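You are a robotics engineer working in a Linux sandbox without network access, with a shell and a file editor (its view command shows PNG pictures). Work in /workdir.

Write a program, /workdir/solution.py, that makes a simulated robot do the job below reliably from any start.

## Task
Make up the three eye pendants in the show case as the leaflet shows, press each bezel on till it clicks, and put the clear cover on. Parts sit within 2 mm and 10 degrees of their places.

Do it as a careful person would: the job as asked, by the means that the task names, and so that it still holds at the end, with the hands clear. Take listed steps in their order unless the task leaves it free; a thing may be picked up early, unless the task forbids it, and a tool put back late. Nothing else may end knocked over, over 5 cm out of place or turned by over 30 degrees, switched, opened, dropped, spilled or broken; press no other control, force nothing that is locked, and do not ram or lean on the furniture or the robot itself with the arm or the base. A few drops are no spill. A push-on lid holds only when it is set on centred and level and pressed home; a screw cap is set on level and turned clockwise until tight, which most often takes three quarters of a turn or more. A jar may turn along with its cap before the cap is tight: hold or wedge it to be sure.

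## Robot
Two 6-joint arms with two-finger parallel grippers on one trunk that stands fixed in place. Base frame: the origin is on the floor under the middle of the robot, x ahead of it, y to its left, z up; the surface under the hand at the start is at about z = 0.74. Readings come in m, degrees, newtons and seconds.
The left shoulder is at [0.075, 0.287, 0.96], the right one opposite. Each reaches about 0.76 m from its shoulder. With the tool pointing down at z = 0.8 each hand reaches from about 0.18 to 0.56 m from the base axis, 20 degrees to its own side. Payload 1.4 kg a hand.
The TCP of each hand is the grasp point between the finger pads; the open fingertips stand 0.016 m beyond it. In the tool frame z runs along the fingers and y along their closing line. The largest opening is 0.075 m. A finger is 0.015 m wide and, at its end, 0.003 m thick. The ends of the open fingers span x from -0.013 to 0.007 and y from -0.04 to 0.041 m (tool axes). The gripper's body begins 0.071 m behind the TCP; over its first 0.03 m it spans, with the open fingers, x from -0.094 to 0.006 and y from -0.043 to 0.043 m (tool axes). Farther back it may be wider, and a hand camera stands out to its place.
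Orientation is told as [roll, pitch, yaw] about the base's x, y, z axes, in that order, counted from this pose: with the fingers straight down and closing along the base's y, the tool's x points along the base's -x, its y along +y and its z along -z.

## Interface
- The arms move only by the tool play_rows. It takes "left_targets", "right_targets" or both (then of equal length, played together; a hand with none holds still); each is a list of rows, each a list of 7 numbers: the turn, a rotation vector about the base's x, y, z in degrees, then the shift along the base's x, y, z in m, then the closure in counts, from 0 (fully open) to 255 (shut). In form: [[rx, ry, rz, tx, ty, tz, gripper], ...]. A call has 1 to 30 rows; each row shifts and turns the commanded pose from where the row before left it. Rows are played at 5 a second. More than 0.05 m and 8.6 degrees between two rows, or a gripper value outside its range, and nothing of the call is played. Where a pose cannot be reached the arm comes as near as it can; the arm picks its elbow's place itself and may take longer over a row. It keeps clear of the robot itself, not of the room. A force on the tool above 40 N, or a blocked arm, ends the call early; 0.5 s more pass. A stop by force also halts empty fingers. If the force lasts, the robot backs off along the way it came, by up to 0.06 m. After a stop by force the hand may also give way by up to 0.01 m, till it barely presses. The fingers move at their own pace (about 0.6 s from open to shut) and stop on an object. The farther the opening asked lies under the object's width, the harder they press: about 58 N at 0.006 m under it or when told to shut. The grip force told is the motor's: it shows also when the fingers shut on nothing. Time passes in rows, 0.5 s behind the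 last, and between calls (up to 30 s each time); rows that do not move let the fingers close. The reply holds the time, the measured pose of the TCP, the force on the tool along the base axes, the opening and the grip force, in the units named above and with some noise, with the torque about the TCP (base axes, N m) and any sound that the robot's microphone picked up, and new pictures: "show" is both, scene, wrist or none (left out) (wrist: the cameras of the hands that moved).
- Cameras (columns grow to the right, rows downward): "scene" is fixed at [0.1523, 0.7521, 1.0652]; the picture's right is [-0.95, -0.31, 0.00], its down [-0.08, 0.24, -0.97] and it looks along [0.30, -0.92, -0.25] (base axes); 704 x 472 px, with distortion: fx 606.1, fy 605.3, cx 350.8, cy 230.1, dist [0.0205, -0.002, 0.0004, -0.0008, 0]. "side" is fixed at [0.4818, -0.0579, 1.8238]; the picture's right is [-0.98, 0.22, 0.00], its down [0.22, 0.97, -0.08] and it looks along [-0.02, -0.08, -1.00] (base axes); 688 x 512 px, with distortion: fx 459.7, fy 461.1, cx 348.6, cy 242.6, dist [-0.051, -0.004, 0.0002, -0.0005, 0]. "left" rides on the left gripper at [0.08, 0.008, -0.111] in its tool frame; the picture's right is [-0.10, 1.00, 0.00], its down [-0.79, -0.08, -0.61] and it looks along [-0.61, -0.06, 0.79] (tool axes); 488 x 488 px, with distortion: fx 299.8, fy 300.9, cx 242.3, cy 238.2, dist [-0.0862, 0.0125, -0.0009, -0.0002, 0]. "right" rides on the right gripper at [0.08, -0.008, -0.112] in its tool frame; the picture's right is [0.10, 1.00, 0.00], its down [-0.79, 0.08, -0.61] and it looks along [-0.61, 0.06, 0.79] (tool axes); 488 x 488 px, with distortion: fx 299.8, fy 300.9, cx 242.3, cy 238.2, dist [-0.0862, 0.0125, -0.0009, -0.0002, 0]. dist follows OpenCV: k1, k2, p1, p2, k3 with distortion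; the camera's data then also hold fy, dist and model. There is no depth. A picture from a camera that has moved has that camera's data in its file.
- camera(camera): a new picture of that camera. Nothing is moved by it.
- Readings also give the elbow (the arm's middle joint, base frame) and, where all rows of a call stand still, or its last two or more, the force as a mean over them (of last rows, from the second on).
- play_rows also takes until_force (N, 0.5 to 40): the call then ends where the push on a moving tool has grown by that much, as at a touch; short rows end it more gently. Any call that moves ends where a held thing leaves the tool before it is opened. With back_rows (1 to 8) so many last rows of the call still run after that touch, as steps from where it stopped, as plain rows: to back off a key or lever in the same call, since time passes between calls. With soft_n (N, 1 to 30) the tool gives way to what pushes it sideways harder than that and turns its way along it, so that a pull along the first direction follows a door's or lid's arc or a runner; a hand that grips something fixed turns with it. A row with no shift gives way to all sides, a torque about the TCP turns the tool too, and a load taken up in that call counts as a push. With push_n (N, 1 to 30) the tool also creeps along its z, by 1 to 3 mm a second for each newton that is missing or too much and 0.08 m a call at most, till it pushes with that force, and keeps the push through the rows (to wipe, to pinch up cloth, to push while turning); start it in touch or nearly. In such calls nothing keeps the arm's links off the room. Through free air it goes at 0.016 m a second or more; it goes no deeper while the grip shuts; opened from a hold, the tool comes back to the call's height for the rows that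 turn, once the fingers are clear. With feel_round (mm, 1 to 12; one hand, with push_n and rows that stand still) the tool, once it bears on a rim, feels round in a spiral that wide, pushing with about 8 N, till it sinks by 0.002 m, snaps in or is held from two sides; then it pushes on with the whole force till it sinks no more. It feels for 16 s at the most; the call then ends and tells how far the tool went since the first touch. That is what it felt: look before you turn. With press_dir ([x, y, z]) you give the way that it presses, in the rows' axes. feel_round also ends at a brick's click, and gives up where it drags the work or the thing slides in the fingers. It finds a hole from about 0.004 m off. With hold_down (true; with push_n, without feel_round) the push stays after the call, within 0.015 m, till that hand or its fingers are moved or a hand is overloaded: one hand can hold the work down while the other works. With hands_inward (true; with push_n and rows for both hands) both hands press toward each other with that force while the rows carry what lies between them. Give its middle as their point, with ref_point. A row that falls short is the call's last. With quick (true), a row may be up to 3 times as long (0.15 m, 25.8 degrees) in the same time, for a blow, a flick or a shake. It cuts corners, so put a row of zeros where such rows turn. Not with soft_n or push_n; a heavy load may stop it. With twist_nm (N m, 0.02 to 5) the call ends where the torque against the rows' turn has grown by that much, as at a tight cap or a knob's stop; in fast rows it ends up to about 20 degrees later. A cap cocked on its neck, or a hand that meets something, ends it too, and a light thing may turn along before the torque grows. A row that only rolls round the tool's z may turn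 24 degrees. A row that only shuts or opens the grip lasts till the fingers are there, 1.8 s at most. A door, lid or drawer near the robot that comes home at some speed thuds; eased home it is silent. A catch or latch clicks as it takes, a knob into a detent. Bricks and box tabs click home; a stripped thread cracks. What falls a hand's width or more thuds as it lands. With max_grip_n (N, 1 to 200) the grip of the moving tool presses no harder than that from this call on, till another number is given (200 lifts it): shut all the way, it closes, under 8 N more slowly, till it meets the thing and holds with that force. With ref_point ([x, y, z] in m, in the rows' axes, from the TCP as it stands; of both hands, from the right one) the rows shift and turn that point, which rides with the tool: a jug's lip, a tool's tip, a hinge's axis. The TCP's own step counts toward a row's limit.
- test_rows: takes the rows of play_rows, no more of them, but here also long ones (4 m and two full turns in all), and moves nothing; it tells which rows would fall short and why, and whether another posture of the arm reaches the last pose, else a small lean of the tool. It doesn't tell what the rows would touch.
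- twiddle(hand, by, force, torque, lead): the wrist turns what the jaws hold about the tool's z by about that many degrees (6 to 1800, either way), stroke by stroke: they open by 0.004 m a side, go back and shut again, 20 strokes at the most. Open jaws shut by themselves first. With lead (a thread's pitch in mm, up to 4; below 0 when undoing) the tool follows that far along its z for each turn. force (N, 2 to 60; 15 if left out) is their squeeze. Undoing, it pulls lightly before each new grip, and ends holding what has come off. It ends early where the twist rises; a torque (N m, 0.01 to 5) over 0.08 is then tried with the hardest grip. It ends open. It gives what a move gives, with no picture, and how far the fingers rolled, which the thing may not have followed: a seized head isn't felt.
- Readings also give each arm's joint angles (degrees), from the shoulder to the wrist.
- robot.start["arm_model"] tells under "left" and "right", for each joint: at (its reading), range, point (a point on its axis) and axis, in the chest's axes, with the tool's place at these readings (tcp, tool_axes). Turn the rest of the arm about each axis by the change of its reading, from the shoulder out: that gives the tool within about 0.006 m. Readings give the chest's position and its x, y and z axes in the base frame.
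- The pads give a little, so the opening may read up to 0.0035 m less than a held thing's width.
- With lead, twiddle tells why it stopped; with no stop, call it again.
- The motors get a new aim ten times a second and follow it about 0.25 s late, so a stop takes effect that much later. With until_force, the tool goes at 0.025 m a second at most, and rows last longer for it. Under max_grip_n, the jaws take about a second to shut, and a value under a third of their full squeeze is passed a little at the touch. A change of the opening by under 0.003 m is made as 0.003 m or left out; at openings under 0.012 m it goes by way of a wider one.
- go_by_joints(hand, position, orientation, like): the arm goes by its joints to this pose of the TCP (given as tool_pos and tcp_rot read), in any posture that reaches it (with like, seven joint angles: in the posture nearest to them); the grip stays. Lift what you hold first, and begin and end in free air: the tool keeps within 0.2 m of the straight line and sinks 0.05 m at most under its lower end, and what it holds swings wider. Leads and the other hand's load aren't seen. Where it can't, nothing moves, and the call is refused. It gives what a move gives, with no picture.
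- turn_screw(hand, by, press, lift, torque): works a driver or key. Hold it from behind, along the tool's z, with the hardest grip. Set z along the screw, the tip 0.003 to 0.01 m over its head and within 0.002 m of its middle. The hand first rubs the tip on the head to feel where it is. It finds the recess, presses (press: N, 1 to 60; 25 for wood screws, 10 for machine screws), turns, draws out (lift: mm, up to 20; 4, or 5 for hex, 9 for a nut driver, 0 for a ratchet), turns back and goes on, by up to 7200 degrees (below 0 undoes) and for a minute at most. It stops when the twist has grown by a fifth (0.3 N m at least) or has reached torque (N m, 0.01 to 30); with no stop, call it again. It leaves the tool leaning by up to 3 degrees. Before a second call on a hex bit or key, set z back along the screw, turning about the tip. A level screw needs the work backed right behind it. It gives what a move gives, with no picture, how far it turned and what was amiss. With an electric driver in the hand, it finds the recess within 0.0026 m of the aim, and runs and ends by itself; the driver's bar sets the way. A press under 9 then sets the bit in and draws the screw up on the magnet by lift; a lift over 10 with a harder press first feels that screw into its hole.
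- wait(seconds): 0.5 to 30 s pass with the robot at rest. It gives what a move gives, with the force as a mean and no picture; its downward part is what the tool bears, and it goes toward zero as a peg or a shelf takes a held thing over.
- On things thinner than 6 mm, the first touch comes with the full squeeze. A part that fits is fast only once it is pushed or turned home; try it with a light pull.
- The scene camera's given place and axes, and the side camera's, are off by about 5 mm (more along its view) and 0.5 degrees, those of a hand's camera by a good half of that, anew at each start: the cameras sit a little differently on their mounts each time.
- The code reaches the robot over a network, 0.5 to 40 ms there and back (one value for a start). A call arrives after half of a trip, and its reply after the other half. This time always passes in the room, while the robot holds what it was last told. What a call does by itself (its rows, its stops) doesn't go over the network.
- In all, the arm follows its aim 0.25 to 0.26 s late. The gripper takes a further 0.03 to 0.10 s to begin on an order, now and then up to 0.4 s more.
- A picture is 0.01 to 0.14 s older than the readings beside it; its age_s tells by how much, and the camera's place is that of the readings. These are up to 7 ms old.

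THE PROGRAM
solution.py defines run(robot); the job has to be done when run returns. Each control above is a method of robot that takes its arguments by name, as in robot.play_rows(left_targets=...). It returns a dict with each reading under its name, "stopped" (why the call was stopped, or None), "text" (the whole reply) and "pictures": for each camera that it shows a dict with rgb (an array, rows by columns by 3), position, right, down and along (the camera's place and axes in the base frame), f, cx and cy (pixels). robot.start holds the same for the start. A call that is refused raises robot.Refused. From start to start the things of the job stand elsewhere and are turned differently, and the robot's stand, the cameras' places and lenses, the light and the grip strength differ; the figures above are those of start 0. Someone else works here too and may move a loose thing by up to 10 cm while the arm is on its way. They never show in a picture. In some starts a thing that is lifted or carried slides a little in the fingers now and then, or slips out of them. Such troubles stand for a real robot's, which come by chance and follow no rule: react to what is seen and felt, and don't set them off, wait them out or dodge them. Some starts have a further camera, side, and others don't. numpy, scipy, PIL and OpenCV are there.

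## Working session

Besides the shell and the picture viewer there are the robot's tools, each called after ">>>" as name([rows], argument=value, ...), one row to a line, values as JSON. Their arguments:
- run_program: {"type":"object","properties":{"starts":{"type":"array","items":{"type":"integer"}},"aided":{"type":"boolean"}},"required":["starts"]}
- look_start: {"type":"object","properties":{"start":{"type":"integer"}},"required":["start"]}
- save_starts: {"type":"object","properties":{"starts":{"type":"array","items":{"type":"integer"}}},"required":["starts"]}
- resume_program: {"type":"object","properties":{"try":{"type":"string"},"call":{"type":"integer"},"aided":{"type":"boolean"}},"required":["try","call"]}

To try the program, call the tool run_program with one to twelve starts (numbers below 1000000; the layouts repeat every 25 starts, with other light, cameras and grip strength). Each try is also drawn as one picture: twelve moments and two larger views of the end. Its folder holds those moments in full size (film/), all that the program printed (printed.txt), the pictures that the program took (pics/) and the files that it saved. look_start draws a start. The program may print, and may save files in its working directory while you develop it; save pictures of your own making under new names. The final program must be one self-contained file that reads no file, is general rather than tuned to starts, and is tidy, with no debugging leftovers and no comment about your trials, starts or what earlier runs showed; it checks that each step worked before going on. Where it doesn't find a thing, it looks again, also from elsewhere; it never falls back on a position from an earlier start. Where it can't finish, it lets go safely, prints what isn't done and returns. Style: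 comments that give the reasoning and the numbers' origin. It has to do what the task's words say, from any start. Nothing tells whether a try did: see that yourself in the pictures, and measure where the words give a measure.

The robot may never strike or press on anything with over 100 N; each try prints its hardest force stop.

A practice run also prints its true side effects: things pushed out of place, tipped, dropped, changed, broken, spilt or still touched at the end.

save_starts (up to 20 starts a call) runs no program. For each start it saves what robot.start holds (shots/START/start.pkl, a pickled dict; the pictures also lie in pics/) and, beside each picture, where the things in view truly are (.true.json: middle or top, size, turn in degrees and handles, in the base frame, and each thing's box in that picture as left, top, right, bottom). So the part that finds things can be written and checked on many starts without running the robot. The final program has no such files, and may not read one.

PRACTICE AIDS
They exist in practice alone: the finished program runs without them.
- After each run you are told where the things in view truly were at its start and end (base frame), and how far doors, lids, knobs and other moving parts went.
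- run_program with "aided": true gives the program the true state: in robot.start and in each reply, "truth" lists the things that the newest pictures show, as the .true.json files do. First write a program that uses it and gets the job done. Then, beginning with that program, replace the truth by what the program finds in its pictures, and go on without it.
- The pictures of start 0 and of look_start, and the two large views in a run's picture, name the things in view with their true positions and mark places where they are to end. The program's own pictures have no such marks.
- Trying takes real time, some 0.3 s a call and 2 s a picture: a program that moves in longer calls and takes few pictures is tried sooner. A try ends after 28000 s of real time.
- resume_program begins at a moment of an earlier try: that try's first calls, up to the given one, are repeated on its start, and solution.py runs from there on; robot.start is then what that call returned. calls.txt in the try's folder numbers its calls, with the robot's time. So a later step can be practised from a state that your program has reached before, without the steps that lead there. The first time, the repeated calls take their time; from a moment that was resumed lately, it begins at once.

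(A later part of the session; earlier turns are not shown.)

```bash
cd /workdir; ls; ls -la src; wc -l src/*.py dev_log.py build.py; cat build.py; cat dev_log.py; cat runs/017_start9/out.txt | head -80
```

```text
an1.py
an2.py
an3.py
an4.py
an5.py
an7.py
build.py
casebundle.py
casefit.py
casetool.py
data.py
dev.py
dev_log.py
e1.py
e10.py
e11.py
e2.py
e3.py
e4.py
e5.py
e6.py
e7.py
e8.py
e9.py
explib.py
kin.py
lay.py
lay2.py
mock.py
pics
pv.py
reach.py
runs
sheet.py
shots
solution.py
src
start0
t1.py
t10.py
t11.py
t12.py
t13.py
t14.py
t15.py
t16.py
t17.py
t2.py
t3.py
t4.py
t5.py
t6.py
t7.py
t8.py
t9.py
tmp
vis.py
why.py
total 108
drwxr-xr-x 2 agent agent  4096 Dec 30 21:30 .
drwxr-xr-x 8 agent agent  4096 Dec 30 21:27 ..
-rw-r--r-- 1 agent agent  4462 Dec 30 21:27 a_base.py
-rw-r--r-- 1 agent agent  8753 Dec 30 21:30 b_arm.py
-rw-r--r-- 1 agent agent 15908 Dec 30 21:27 c_view.py
-rw-r--r-- 1 agent agent  5389 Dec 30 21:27 d_case.py
-rw-r--r-- 1 agent agent 14329 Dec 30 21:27 e_parts.py
-rw-r--r-- 1 agent agent 14851 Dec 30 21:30 f_plan.py
-rw-r--r-- 1 agent agent 24075 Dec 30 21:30 g_job.py
  126 src/a_base.py
  173 src/b_arm.py
  309 src/c_view.py
   94 src/d_case.py
  275 src/e_parts.py
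  231 src/f_plan.py
  499 src/g_job.py
   31 dev_log.py
    8 build.py
 1746 total
"""python build.py [final | extra.py ...]"""
import glob,sys,re
text=''.join(open(f).read().rstrip('\n')+'\n\n\n' for f in sorted(glob.glob('/workdir/src/[a-z]_*.py')))
if sys.argv[1:]==['final']:
    text=''.join(l for l in text.splitlines(True) if not l.rstrip().endswith('#DBG')).rstrip('\n')+'\n'
else:
    text+=''.join(open(f).read()+'\n' for f in sys.argv[1:])+open('/workdir/dev_log.py').read()
compile(text,'solution.py','exec'); open('/workdir/solution.py','w').write(text)


# ---- development only
import pickle, time
NOTES = []
class Logged:
    def __init__(s, robot):
        s.robot, s.start, s.Refused, s.calls = robot, robot.start, robot.Refused, []
    def __getattr__(s, name):
        def call(**k):
            r = getattr(s.robot, name)(**k)
            s.calls.append((name, k, {**r, 'pictures': {c: {a: b for a, b in p.items() if a != 'rgb'} for c, p in r.get('pictures', {}).items()}}))
            return r
        return call
def dbg(*a, **k):
    NOTES.append((len(ROBOT.calls) if ROBOT else 0, a, k))
    if a:
        with np.printoptions(precision=2, suppress=True, linewidth=200):
            print(len(ROBOT.calls) if ROBOT else 0, *[round(float(x), 2) if isinstance(x, (float, np.floating)) else x for x in a], file=OUT, flush=True)
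ROBOT = None
OUT = None
_run = run
def run(robot):
    global ROBOT, OUT
    ROBOT = Logged(robot); OUT = open('out.txt', 'w'); t = time.process_time()
    try: _run(ROBOT)
    except Exception:
        import traceback; dbg('CRASH', traceback.format_exc()); print('CRASH', traceback.format_exc()[-300:])
    finally:
        dbg('cpu', time.process_time() - t)
        pickle.dump(dict(start={**robot.start, 'pictures': {c: {a: b for a, b in p.items() if a != 'rgb'} for c, p in robot.start['pictures'].items()}}, calls=ROBOT.calls, notes=NOTES), open('log.pkl', 'wb'))
29    case 0.98 327 surprise 0.82 [-0.19 -1.03  0.   -0.03  0.01  1.66]
31    case 0.77 347 surprise 1.77 [-2.56 -0.7   0.86  5.5  -4.85  5.14]
33    case 0.88 351 surprise 2.64 [-0.43 -1.44  0.47  2.33 -4.66  0.43]
35    case 0.92 301 surprise 2.08 [ 0.57 -0.15  0.47 -0.42  0.86  0.46]
37    case 0.88 339 surprise 1.16 [-0.24 -0.3  -0.13 -0.51 -0.93  0.92]
40    case 0.98 365 surprise 1.34 [ 0.41 -0.11 -0.04  1.86 -2.17  0.14]
42    case 0.97 305 surprise 2.56 [ 1.19 -0.2  -0.34  1.68 -0.25 -1.54]
44    case 0.91 352 surprise 1.61 [ 0.38 -0.49 -0.17  0.75  0.26 -1.16]
46    case 0.98 328 surprise 0.68 [-0.12 -0.04  0.06 -0.61 -0.34  0.7 ]
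46  found cover 0.93 [664.91 391.36 739.59]
46  found green eye 0.91 [364.82 342.16 739.11]
46  found black back 0.9 [524.84  -0.42 738.58]
46  found orange eye 0.9 [531.4  161.57 740.58]
46  found blue eye 0.9 [381.06 244.38 739.51]
46  found gold back 0.88 [ 462.91 -101.15  739.11]
46  found silver bezel 0.88 [266.47 -12.37 738.84]
46  found silver back 0.73 [ 511.66 -227.7   739.95]
46  found gold bezel 0.68 [ 574.74 -182.09  738.27]
46  found black bezel 0.59 [ 508.72 -345.79  739.19]
46 lay_flat green eye
49    perch 2.35 -1.73 1.0 1.0 0.95
49    examine green eye 1.0 1 [366.59 340.94 738.91] -0.0
49 lay_flat blue eye
52    perch 1.77 -1.15 1.0 1.0 0.95
52    examine blue eye 1.0 1 [378.67 246.11 739.29] 0.0
52 lay_flat orange eye
55    perch 2.3 -0.14 1.0 0.92 0.97
55    examine orange eye 0.92 1 [528.47 162.62 740.68] 0.0
55 fit_in gold back
59    examine gold back 0.96 0.62 [ 463.93 -104.21  735.53] 103.0
59    plan 24.94 pick 23.87
59 CRASH Traceback (most recent call last):
  File "solution.py", line 1741, in run
    try: _run(ROBOT)
         ~~~~^^^^^^^
  File "solution.py", line 1706, in run
    job.persist(job.fit_in, part)
    ~~~~~~~~~~~^^^^^^^^^^^^^^^^^^
  File "solution.py", line 1690, in persist
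    if step(part):
       ~~~~^^^^^^
  File "solution.py", line 1617, in fit_in
    if not self.step_toward(part, self.rig.case @ frame(origin=(*part.home[:2, 3], LANDING[part.kind]))):
           ~~~~~~~~~~~~~~~~^^^^^^^^^^^^^^^^^^^^^^^^^^^^^^^^^^^^^^^^^^^^^^^^^^^^^^^^^^^^^^^^^^^^^^^^^^^^^
  File "solution.py", line 1595, in step_toward
    dbg("  move", part.name, arm.name, yaw / DEG, lean / DEG, end_yaw / DEG, spot, "perched" * part.perched)  #DBG
                                                                                   ~~~~~~~~~~^~~~~~~~~~~~~~
TypeError: can't multiply sequence by non-int of type 'numpy.bool'

59 cpu 12.33
```

```bash
cd /workdir; cat src/g_job.py
```

```text
# ---------------------------------------------------------------- the job

# The leaflet: with the rings' gaps away from the reader, from left to right.
LEAFLET = {"back": ("gold", "silver", "black"), "eye": ("green", "blue", "orange"),
           "bezel": ("gold", "silver", "black")}
# Height of a held part's underside when it, or the fingers beside it, come to rest over its place.
LANDING = {"back": RING_TOP, "eye": 34.5 * MM, "bezel": 31.5 * MM, "cover": BASE_TOP}
# How far off a part may land: well within what was seen to slip into place once it is let go.
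LEEWAY = {"back": 1.3 * MM, "eye": 1.0 * MM, "bezel": 1.8 * MM, "cover": 1.3 * MM}
# Postures (bearing, reach, height, lean) from which one hand camera sees its half of the table.
SWEEP = [(-12, 0.30, 0.97, 0), (-12, 0.46, 0.96, 12), (-10, 0.54, 0.94, 28),
         (24, 0.54, 0.94, 28), (28, 0.46, 0.96, 12), (32, 0.31, 0.97, -8)]


def lifted(pose, height):
    return frame(origin=height * Z) @ pose


class Job:
    def __init__(self, robot):
        self.robot = robot
        self.arms = [Arm(robot, name) for name in ("left", "right")]
        self.rig = Rig(robot, self.arms)
        self.parts = [Part(kind, colour, seat) for kind, colours in LEAFLET.items()
                      for colour, seat in zip(colours, SEATS)] + [Part("cover", "gold")]
        self.planner = Planner(self.rig, self.arms, self.parts)
        self.arm = None             # the arm at work; the other is parked
        self.held = None            # pose in the tool's frame of the part in hand
        self.trying = None          # (arm, point, yaw, lean) of the grip under way
        self.refuted = []           # (part, place) where a close look did not bear a sighting out
        self.sweeps = 0
        self.case_known = False
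        self.pressed = set()

    # -------- looking

    def use(self, arm):
        if self.arm not in (None, arm):
            self.arm.park()
        self.arm = arm

    def look(self):
        view = View(self.rig, self.arm, self.robot.camera(camera=self.arm.name)["pictures"][self.arm.name])
        dbg(rig=self.rig.state.copy(), contents=list(self.rig.contents))  #DBG
        self.planner.see(view)
        return view

    def look_at(self, point, **options):
        self.arm.travel(view_posture(self.rig, self.arm, point, **options))
        return self.look()

    def nearest_arm(self, point):
        """The arm for a look at this point; the busy one, unless the other is much nearer."""
        return min(self.arms, key=lambda arm: max(0.5, norm((point - SHOULDER * [1, arm.side, 1])[:2]))
                   - 0.03 * (arm is self.arm))

    def sweep(self):
        """Pictures of the whole table, each time from somewhere else."""
        turn_by, views = (0, 14, -14)[self.sweeps % 3], []
        self.sweeps += 1
        for arm in sorted(self.arms, key=lambda arm: arm is not self.arm):
            self.use(arm)
            arm.grip(WIDEST)
            for bearing, reach, height, lean in SWEEP:
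                arm.travel(arm.posture((bearing + turn_by) * DEG, reach, height, lean * DEG))
                views.append(self.look())
        return views

    def find_case(self, views=None):
        for _ in range(3):
            found = spot_case(views or self.sweep())
            if found:
                self.rig.put_case(found[1].pose)
                learn_case(*found)
                self.case_known = True
                return
            views = None
        raise Trouble("the show case is nowhere to be seen")

    def see_case(self, point=(0, 0, PAD_TOP), **options):
        """A close view of this point of the case, and the case's pose as that view has it."""
        for _ in range(3):
            if not self.case_known:
                self.find_case()
            place = carry(self.rig.case, point)
            view = self.look_at(place, **options)
            fit = follow_case(view)
            if fit and norm(carry(self.rig.case, point) - place) < 0.025:
                return view, view.pose @ fit.seen
            if not fit:
                self.case_known = bool(follow_case(self.look_at(place, clearance=0.17)))
        raise Trouble("the show case does not show clearly")

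    def survey(self):
        """Learn the arms' errors from their fingertips and from the case, and find the parts."""
        for arm in self.arms:
            arm.park()
        views = self.sweep()
        for arm in self.arms:
            find_fingertips(self.rig, arm, [view for view in views if view.arm is arm])
        self.find_case(views)
        for _ in self.arms:
            # The first look is from high up, as the arm may be centimetres off till then.
            self.see_case(clearance=0.14)
            for swing in (-50 * DEG, 50 * DEG):
                self.see_case(swing=swing, lean=20 * DEG)
            self.see_case()
            if _ is self.arms[0]:
                self.use(self.arms[1 - self.arms.index(self.arm)])
        # The first map was drawn with the errors still in it.
        self.planner.bare[:] = False
        for view in views:
            self.planner.see(view)
        self.identify(views)

    def identify(self, views):
        """Give each loose part its best sighting. One that falls on a better one of another part counts less."""
        loose = [part for part in self.parts if not part.seated]
        found = sorted(([score, part, pose] for view in views for part in loose for score, pose in sightings(view, part)
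                        if not any(other is part and norm((pose[:3, 3] - place)[:2]) < 0.025
                                   for other, place in self.refuted)), key=lambda entry: entry[0])
        for part in loose:
            part.pose, part.perched = None, False
        while found and found[-1][0] > 0.22:
            score, part, part.pose = found.pop()
            dbg(" found", part.name, score, part.pose[:3, 3] * 1e3)  #DBG
            found = sorted(([score * (0.6 if norm((pose - part.pose)[:2, 3]) < 0.025 else 1), other, pose]
                            for score, other, pose in found if other is not part), key=lambda entry: entry[0])

    def locate(self, part):
        """Take a close look at a loose part. If it is not where it was, look round for it."""
        for _ in range(4):
            if part.pose is None:
                self.identify(self.sweep())
                self.refuted = self.refuted[-3:]
                continue
            self.use(self.nearest_arm(part.pose[:3, 3]))
            self.arm.grip(WIDEST)
            for swing in (0, 45 * DEG, -45 * DEG):
                place = part.grip_point
                view = self.look_at(place, swing=swing)
                seen = sorted(sightings(view, part), key=lambda entry: -entry[0])[:2]
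                before = part.pose
                if any(score > 0.2 and examine(view, part, pose) for score, pose in seen):
                    if norm((part.grip_point - place)[:2]) < 0.05:
                        self.planner.see(view, part)
                        return
                else:
                    part.pose, part.perched = before, False
                    if swing and not seen:
                        break
            self.refuted.append((part, part.pose[:3, 3]))
            part.pose = None
        raise Trouble(f"the {part.name} is nowhere to be seen")

    # -------- handling

    def miss(self, goal, points, q=None):
        """How far these points of the tool are from where they are in the goal pose (base axes)."""
        return carry(self.rig.tool(self.arm, q), points) - carry(goal, points)

    def aim(self, goal, leeway, points=TIP[None], gap=9 * MM):
        """Stop where the shoulder joint alone will bring the tool down on the goal; gives the height left.

        Friction scatters the end of each move by about 1 mm, so it is repeated till it comes out well.
        """
        arm = self.arm
        q = self.rig.joints(arm, goal)
        q[1] -= gap / arm.lever(q)
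        arm.follow(np.linspace(arm.q, q, 5)[1:])
        for retry in range(6):
            if retry:
                arm.follow([arm.raised(q, 0.012), arm.raised(q, 0.006), q])
            height = self.miss(goal, points)[:, 2].mean()
            off = self.miss(goal, points, arm.q + np.eye(6)[1] * height / arm.lever(arm.q))
            dbg("    aim", retry, off[:, :2].ravel() * 1e3, height * 1e3)  #DBG
            if norm(off[:, :2], axis=1).max() < leeway * (1 + 0.1 * retry):
                break
        return height

    def track(self, part, reach):
        """Look again at a part below the hand."""
        view = self.look()
        fit = fit_part(view, part, part.pose, square(reach, 1.2 * MM))
        dbg("   track", fit.share, fit.lug, (fit.pose - part.pose)[:3, 3] * 1e3, part=part.name, pose=fit.pose, stage="track")  #DBG
        if fit.share < (0.35 if part.perched else 0.5):
            raise Trouble(f"the {part.name} is not where it was")
        part.pose = fit.pose
        return view

    def straddle(self, part, yaw, lean):
        """Bring the open fingers down on either side of the part.

        Only a picture taken down there tells truly where the part is between them.
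        """
        arm = self.arm
        arm.grip(2 * part.radius + ROOM)
        arm.travel(self.rig.joints(arm, lifted(grip_pose(yaw, lean, part.grip_point), 0.04)))
        self.track(part, 0.02)
        for retry in range(4):
            if retry:
                arm.rise(0.018)
            gap = self.aim(grip_pose(yaw, lean, part.grip_point), 2 * MM, gap=14 * MM)
            if part.perched:
                arm.sink(gap)
            else:
                arm.land(gap)
            view = self.track(part, 0.009)
            above = arm.tip_height() - part.grip_point[2]
            if not part.perched and abs(above) > 4.5 * MM and not retry:
                continue
            if not part.perched and abs(above) <= 4.5 * MM:
                # Fingertips and part stand on the same surface, which is surer than the part's apparent size.
                pose = along_sight(view, part.pose, part.pose[2, 3] + above, part.height - 4 * MM)
                part.pose = fit_part(view, part, pose, square(MM, 0.5 * MM), up=0.2 * MM).pose
            off = turn(Z, -yaw) @ self.miss(grip_pose(yaw, lean, part.grip_point), TIP)
            dbg("   straddle", off * 1e3, above * 1e3, (arm.tip_height() - TABLE) * 1e3, arm.force)  #DBG
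            if above > (4 if part.perched else 4.5) * MM and retry:
                raise Trouble(f"a finger has landed on something beside the {part.name}")
            part.perched |= above < -4.5 * MM
            if abs(off[0]) < (2.5 if part.kind == "eye" else 3.5) * MM and abs(off[1]) < 4 * MM and -6 * MM < off[2] < 4 * MM:
                return
        raise Trouble(f"the fingers do not come down round the {part.name}")

    def holds(self, part):
        """The pads give by about 1.3 mm. A tilted part may be caught short of its full width."""
        short = 2 * part.radius - 1.3 * MM - self.arm.opening
        return self.arm.closure == 255 and -1.5 * MM < short < (4 if part.perched else 1.5) * MM

    def pick(self, part, yaw, lean):
        arm, rig = self.arm, self.rig
        self.trying = arm, part.grip_point, yaw, lean
        self.straddle(part, yaw, lean)
        held = inv(rig.tool(arm)) @ part.pose
        if not part.perched:
            rig.touch(arm, TABLE + part.grip_height)
        arm.grip(0, 25)
        dbg("   gripped", arm.opening * 1e3, arm.squeeze)  #DBG
        if not self.holds(part):
            raise Trouble(f"the jaws shut to {arm.opening / MM:.0f} mm, which is not the {part.name}")
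        held[:3, 3] -= carry(held, (part.height - 4 * MM) * Z)[1] * Y       # the jaws centre it
        self.held = held
        arm.rise(0.04)
        if not part.perched:
            view, pose = self.look(), rig.tool(arm) @ held
            shifts = np.outer(np.arange(-6, 6.1, 0.5) * MM, pose[:3, :3].T @ level(yaw))
            fit = fit_part(view, part, pose, shifts, up=0.2 * MM, half=15 * DEG)
            self.held = inv(rig.tool(arm)) @ fit.pose
            dbg("   in hand", fit.share, fit.lug, twist_of(inv(held) @ self.held) * np.repeat([1 / DEG, 1e3], 3), arm.opening * 1e3, part=part.name, pose=fit.pose, stage="held")  #DBG
            if fit.share < 0.5:
                raise Trouble(f"the {part.name} does not lie level in the jaws")
        if not self.holds(part):
            raise Trouble(f"the {part.name} has slipped")

    def holding_pose(self, yaw, lean, point):
        """The tool pose that has the held part's underside at this point."""
        axes = hand_axes(yaw, lean)
        return frame(axes, point - axes @ self.held[:3, 3])

    def carry_to(self, part, goal):
        self.arm.travel(self.rig.joints(self.arm, goal), TABLE + 0.07 + part.grip_height)
        if not self.holds(part):
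            raise Trouble(f"the {part.name} has slipped")

    def let_go(self, part):
        part.pose, self.held = upright(self.rig.tool(self.arm) @ self.held), None
        self.arm.grip(2 * part.radius + 10 * MM)
        try:
            self.arm.rise(0.03)
        except Trouble:     # a part that drops as the jaws open is reported as a stop
            self.arm.rise(0.03)

    def put_down(self, part, yaw, lean, spot):
        self.trying = self.arm, spot, yaw, lean
        goal = self.holding_pose(yaw, lean, spot)
        self.carry_to(part, lifted(goal, 0.03))
        self.arm.land(self.aim(goal, 5 * MM, gap=14 * MM))
        self.let_go(part)
        part.pose[2, 3], part.perched = TABLE, False

    def seat_pose(self, part, yaw, lean, case):
        """The tool pose, of about this yaw, that has the held part over its place in the case."""
        point = carry(case, (*part.home[:2, 3], LANDING[part.kind]))
        if part.kind in ("back", "cover"):
            facing = heading((self.holding_pose(yaw, lean, point) @ self.held)[:3, 0])
            yaw += wrap(heading(case[:3, 0]) - facing, np.pi if part.kind == "cover" else 2 * np.pi)
        goal = self.holding_pose(yaw, lean, point)
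        if not in_range(self.rig.joints(self.arm, goal)):
            raise Trouble(f"the {part.name}'s place is out of reach with this grip")
        return goal

    def put_in(self, part, yaw, lean):
        """Set the held part down right over its place, and let it drop the last few millimetres."""
        arm, rig = self.arm, self.rig
        self.trying = arm, carry(rig.case, part.home[:3, 3]), yaw, lean
        cover = part.kind == "cover"
        for _ in range(3):
            goal = self.seat_pose(part, yaw, lean, rig.case)
            self.carry_to(part, lifted(goal, 0.05 if cover else 0.035))
            view = self.look()
            pose = rig.tool(arm) @ self.held
            still = Fit(view, any_colour(part.round_edges), pose, spread(DEG, 1e-3, 2 * MM, 0.2 * MM), (4, 2, 1.5))
            dbg("   still", still.share, (inv(pose) @ still.pose)[:3, 3] * 1e3, arm.opening * 1e3, part=part.name, pose=pose, stage="still")  #DBG
            if norm((still.pose - pose)[:3, 3]) > 1.3 * MM or still.share < 0.3:
                raise Trouble(f"the {part.name} has slid in the jaws")
            shape = part.shape(9 * MM if part.kind == "back" else 0)
            view.hand |= view.covered([carry(inv(rig.mount(arm)) @ self.held, shape)], 2)
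            rig.loosen_case(MM, 0.3 * DEG)
            fit = follow_case(view)
            if not fit:
                self.case_known = False
                raise Trouble("the case is not where it was")
            before, goal = goal, self.seat_pose(part, yaw, lean, view.pose @ fit.seen)
            if norm((goal - before)[:3, 3]) < 0.015:
                break
        points = carry(self.held, np.outer([-1, 1], X) * COVER_HALF[0] * cover)
        for retry in range(4):
            if retry:
                arm.rise(0.016)
            gap = self.aim(goal, 0.7 * LEEWAY[part.kind], points, 15 * MM if part.kind in ("bezel", "cover") else 8 * MM)
            arm.sink(gap + 2 * MM)
            if self.miss(goal, points)[:, 2].mean() > 1.5 * MM:
                arm.sink(4 * MM)
            off = self.miss(goal, points)
            dbg("   landed", off.ravel() * 1e3, arm.force)  #DBG
            if norm(off[:, :2], axis=1).max() < LEEWAY[part.kind] * (1 + 0.2 * retry) and off[:, 2].mean() < 3.5 * MM:
                self.let_go(part)
                return
        raise Trouble(f"the {part.name} does not come down in its place")

    def rest_on(self, part, point, opening):
        """Rest the fingertips on this point of a part in the case."""
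        arm, yaw, lean = self.planner.touch(part, point, opening, self.arm)
        self.use(arm)
        self.trying = arm, point, yaw, lean
        arm.grip(opening)
        goal = grip_pose(yaw, lean, point + 2 * MM * level(yaw))
        arm.travel(self.rig.joints(arm, lifted(goal, 0.03)))
        arm.sink(self.aim(goal, 1.3 * MM) + 4 * MM)
        dbg("   rests", self.miss(goal, TIP) * 1e3, arm.force, arm.name, yaw / DEG, lean / DEG)  #DBG

    def nudge(self, part, off):
        """A part that has caught on its seat's rim is slid toward the middle till it drops in."""
        way = -off / norm(off)
        top = carry(self.rig.case @ part.home, (8.5 if part.kind == "back" else 12) * MM * Z) + off
        # On an eye the fingertips bear on the dome's far side, where they cannot slip off ahead.
        self.rest_on(part, top - way * (7 * MM if part.kind == "eye" else 0), 0)
        start = self.rig.tool(self.arm)
        for force in (1, 2, 3, 4):
            self.arm.push(force * way - 3 * Z, rows=2)
            dbg("   drag", force, self.miss(start, TIP) @ way * 1e3)  #DBG
            if self.miss(start, TIP) @ way > norm(off) + 3 * MM:
                break
        self.arm.push(0 * Z)
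        self.arm.rise(0.03)

    def draw_nearer(self, part):
        arm, goal, pull = self.planner.stretch(part)
        self.use(arm)
        arm.grip(0, 25)
        before = part.pose
        arm.travel(self.rig.joints(arm, lifted(goal, 0.035)))
        self.track(part, 0.02)
        goal = frame(origin=(part.pose - before)[:3, 3]) @ goal
        arm.land(self.aim(goal, 3 * MM, gap=16 * MM))
        dbg("   hooked", self.miss(goal, TIP) * 1e3, arm.force)  #DBG
        # Aiming 6 mm under the touch makes the soft joints press with 2 to 3 N.
        arm.follow([arm.shifted(arm.q, pull * share - 6 * MM * Z) for share in np.linspace(0.1, 1, 10)], free=False)
        part.pose = frame(origin=0.8 * pull) @ part.pose
        arm.rise(0.04)

    # -------- the steps; each gives True once its aim is reached, and else is called again

    def step_toward(self, part, seat):
        """One move of a part that has just been looked at. True if it was let go over its seat."""
        move = self.planner.move(part, seat)
        if move is None:
            self.draw_nearer(part)
            return False
        arm, yaw, lean, end_yaw, spot = move
        dbg("  move", part.name, arm.name, yaw / DEG, lean / DEG, end_yaw / DEG, spot, "perched" * part.perched)  #DBG
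        self.use(arm)
        self.pick(part, yaw, lean)
        if spot is None:
            self.put_in(part, end_yaw, lean)
        else:
            self.put_down(part, end_yaw, lean, spot)
        return spot is None

    def lay_flat(self, part):
        """An eye that lies on something may hide or pin another part, so it is set aside first."""
        self.locate(part)
        if part.perched:
            self.step_toward(part, None)
            return False
        return True

    def fit_in(self, part):
        if not part.seated:
            if not self.case_known:
                self.see_case()
            self.locate(part)
            if not self.step_toward(part, self.rig.case @ frame(origin=(*part.home[:2, 3], LANDING[part.kind]))):
                return False
            self.mark(part, True)
        for retry in range(3):
            self.trying = None
            self.arm.grip(WIDEST)
            view, case = self.see_case(part.home[:3, 3] + part.height * Z)
            off = off_home(view, part, case)
            dbg("  check", part.name, None if off is None else off * 1e3, stage="check", part=part.name)  #DBG
            if off is not None and norm(off) < 2 * MM:
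                return True
            if off is None or retry == 2 or part.kind not in ("back", "eye"):
                break
            self.nudge(part, off)
        self.mark(part, False)
        part.pose = self.rig.case @ part.home
        raise Trouble(f"the {part.name} has not dropped into its place")

    def mark(self, part, seated):
        part.seated = seated
        self.rig.contents = [carry(other.home, other.shape(2 * MM)) for other in self.parts if other.seated]

    def press(self, part):
        """Press on the bezel on both sides of the eye, harder and harder, till it snaps."""
        snaps = sum(arm.snaps for arm in self.arms)
        if snaps <= len(self.pressed):
            # 31 mm puts the fingertips on the bezel's flat top, clear of the dome.
            self.rest_on(part, carry(self.rig.case @ part.home, part.height * Z), 31 * MM)
            arm = self.arm
            before = arm.snaps
            for force in range(4, 31, 3):
                # A share away from the shoulder takes load off the wrist, whose motors are the softest.
                arm.push(force * (0.3 * level(arm.q[0]) - Z), rows=2)
                if arm.snaps > before:
                    break
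            dbg("   press", force, arm.snaps - before, arm.force)  #DBG
            arm.push(0 * Z)
            arm.rise(0.03)
            if arm.snaps == before:
                raise Trouble(f"the {part.name} has not clicked")
        self.pressed.add(part)
        return True

    def recover(self, part):
        """After a trouble: put down what is still held, and get the hand clear."""
        arm = self.arm
        if self.trying:
            self.planner.failures.append(self.trying)
        arm.push(0 * Z)
        if self.held is not None and arm.opening > part.radius:
            part.perched = True
            tool = self.rig.tool(arm)
            yaw = heading(tool[:3, 1]) - np.pi / 2
            lean = np.arctan2(tool[:3, 2] @ level(yaw), -tool[2, 2])
            end_yaw, spot = self.planner.refuge(arm, part, lean, heading((tool @ self.held)[:3, 0]) - yaw)
            self.put_down(part, end_yaw, lean, spot)
        elif self.held is not None:
            self.let_go(part)
            part.pose[2, 3], part.perched = TABLE, False
        else:
            if arm.closure == 255 and arm.opening > 5 * MM:
                arm.grip(arm.opening + 8 * MM)
            arm.rise(0.03)

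    def persist(self, step, part):
        """Repeat a step till it is done, clearing up after each trouble."""
        troubled = False
        for _ in range(16):
            try:
                if troubled:
                    self.recover(part)
                troubled, self.trying = False, None
                dbg(step.__name__, part.name)  #DBG
                if step(part):
                    return
            except (Trouble, self.robot.Refused) as trouble:
                dbg("TROUBLE", str(trouble)[:200])  #DBG
                troubled, last = True, trouble
        raise Trouble(f"{last if troubled else 'no move brought it there'}")


def run(robot):
    job, part = Job(robot), None
    try:
        job.survey()
        for part in job.parts:
            if part.kind == "eye":
                job.persist(job.lay_flat, part)
        for part in job.parts:
            job.persist(job.fit_in, part)
            if part.kind == "bezel":
                job.persist(job.press, part)
        print("The three pendants are made up and the cover is on.")
    except (Trouble, robot.Refused) as trouble:
        undone = [part.name for part in job.parts if not part.seated or part.kind == "bezel" and part not in job.pressed]
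        print(f"Stopped, because {trouble}. Not done: {', '.join(undone)}.")
    job.arm.park()
```

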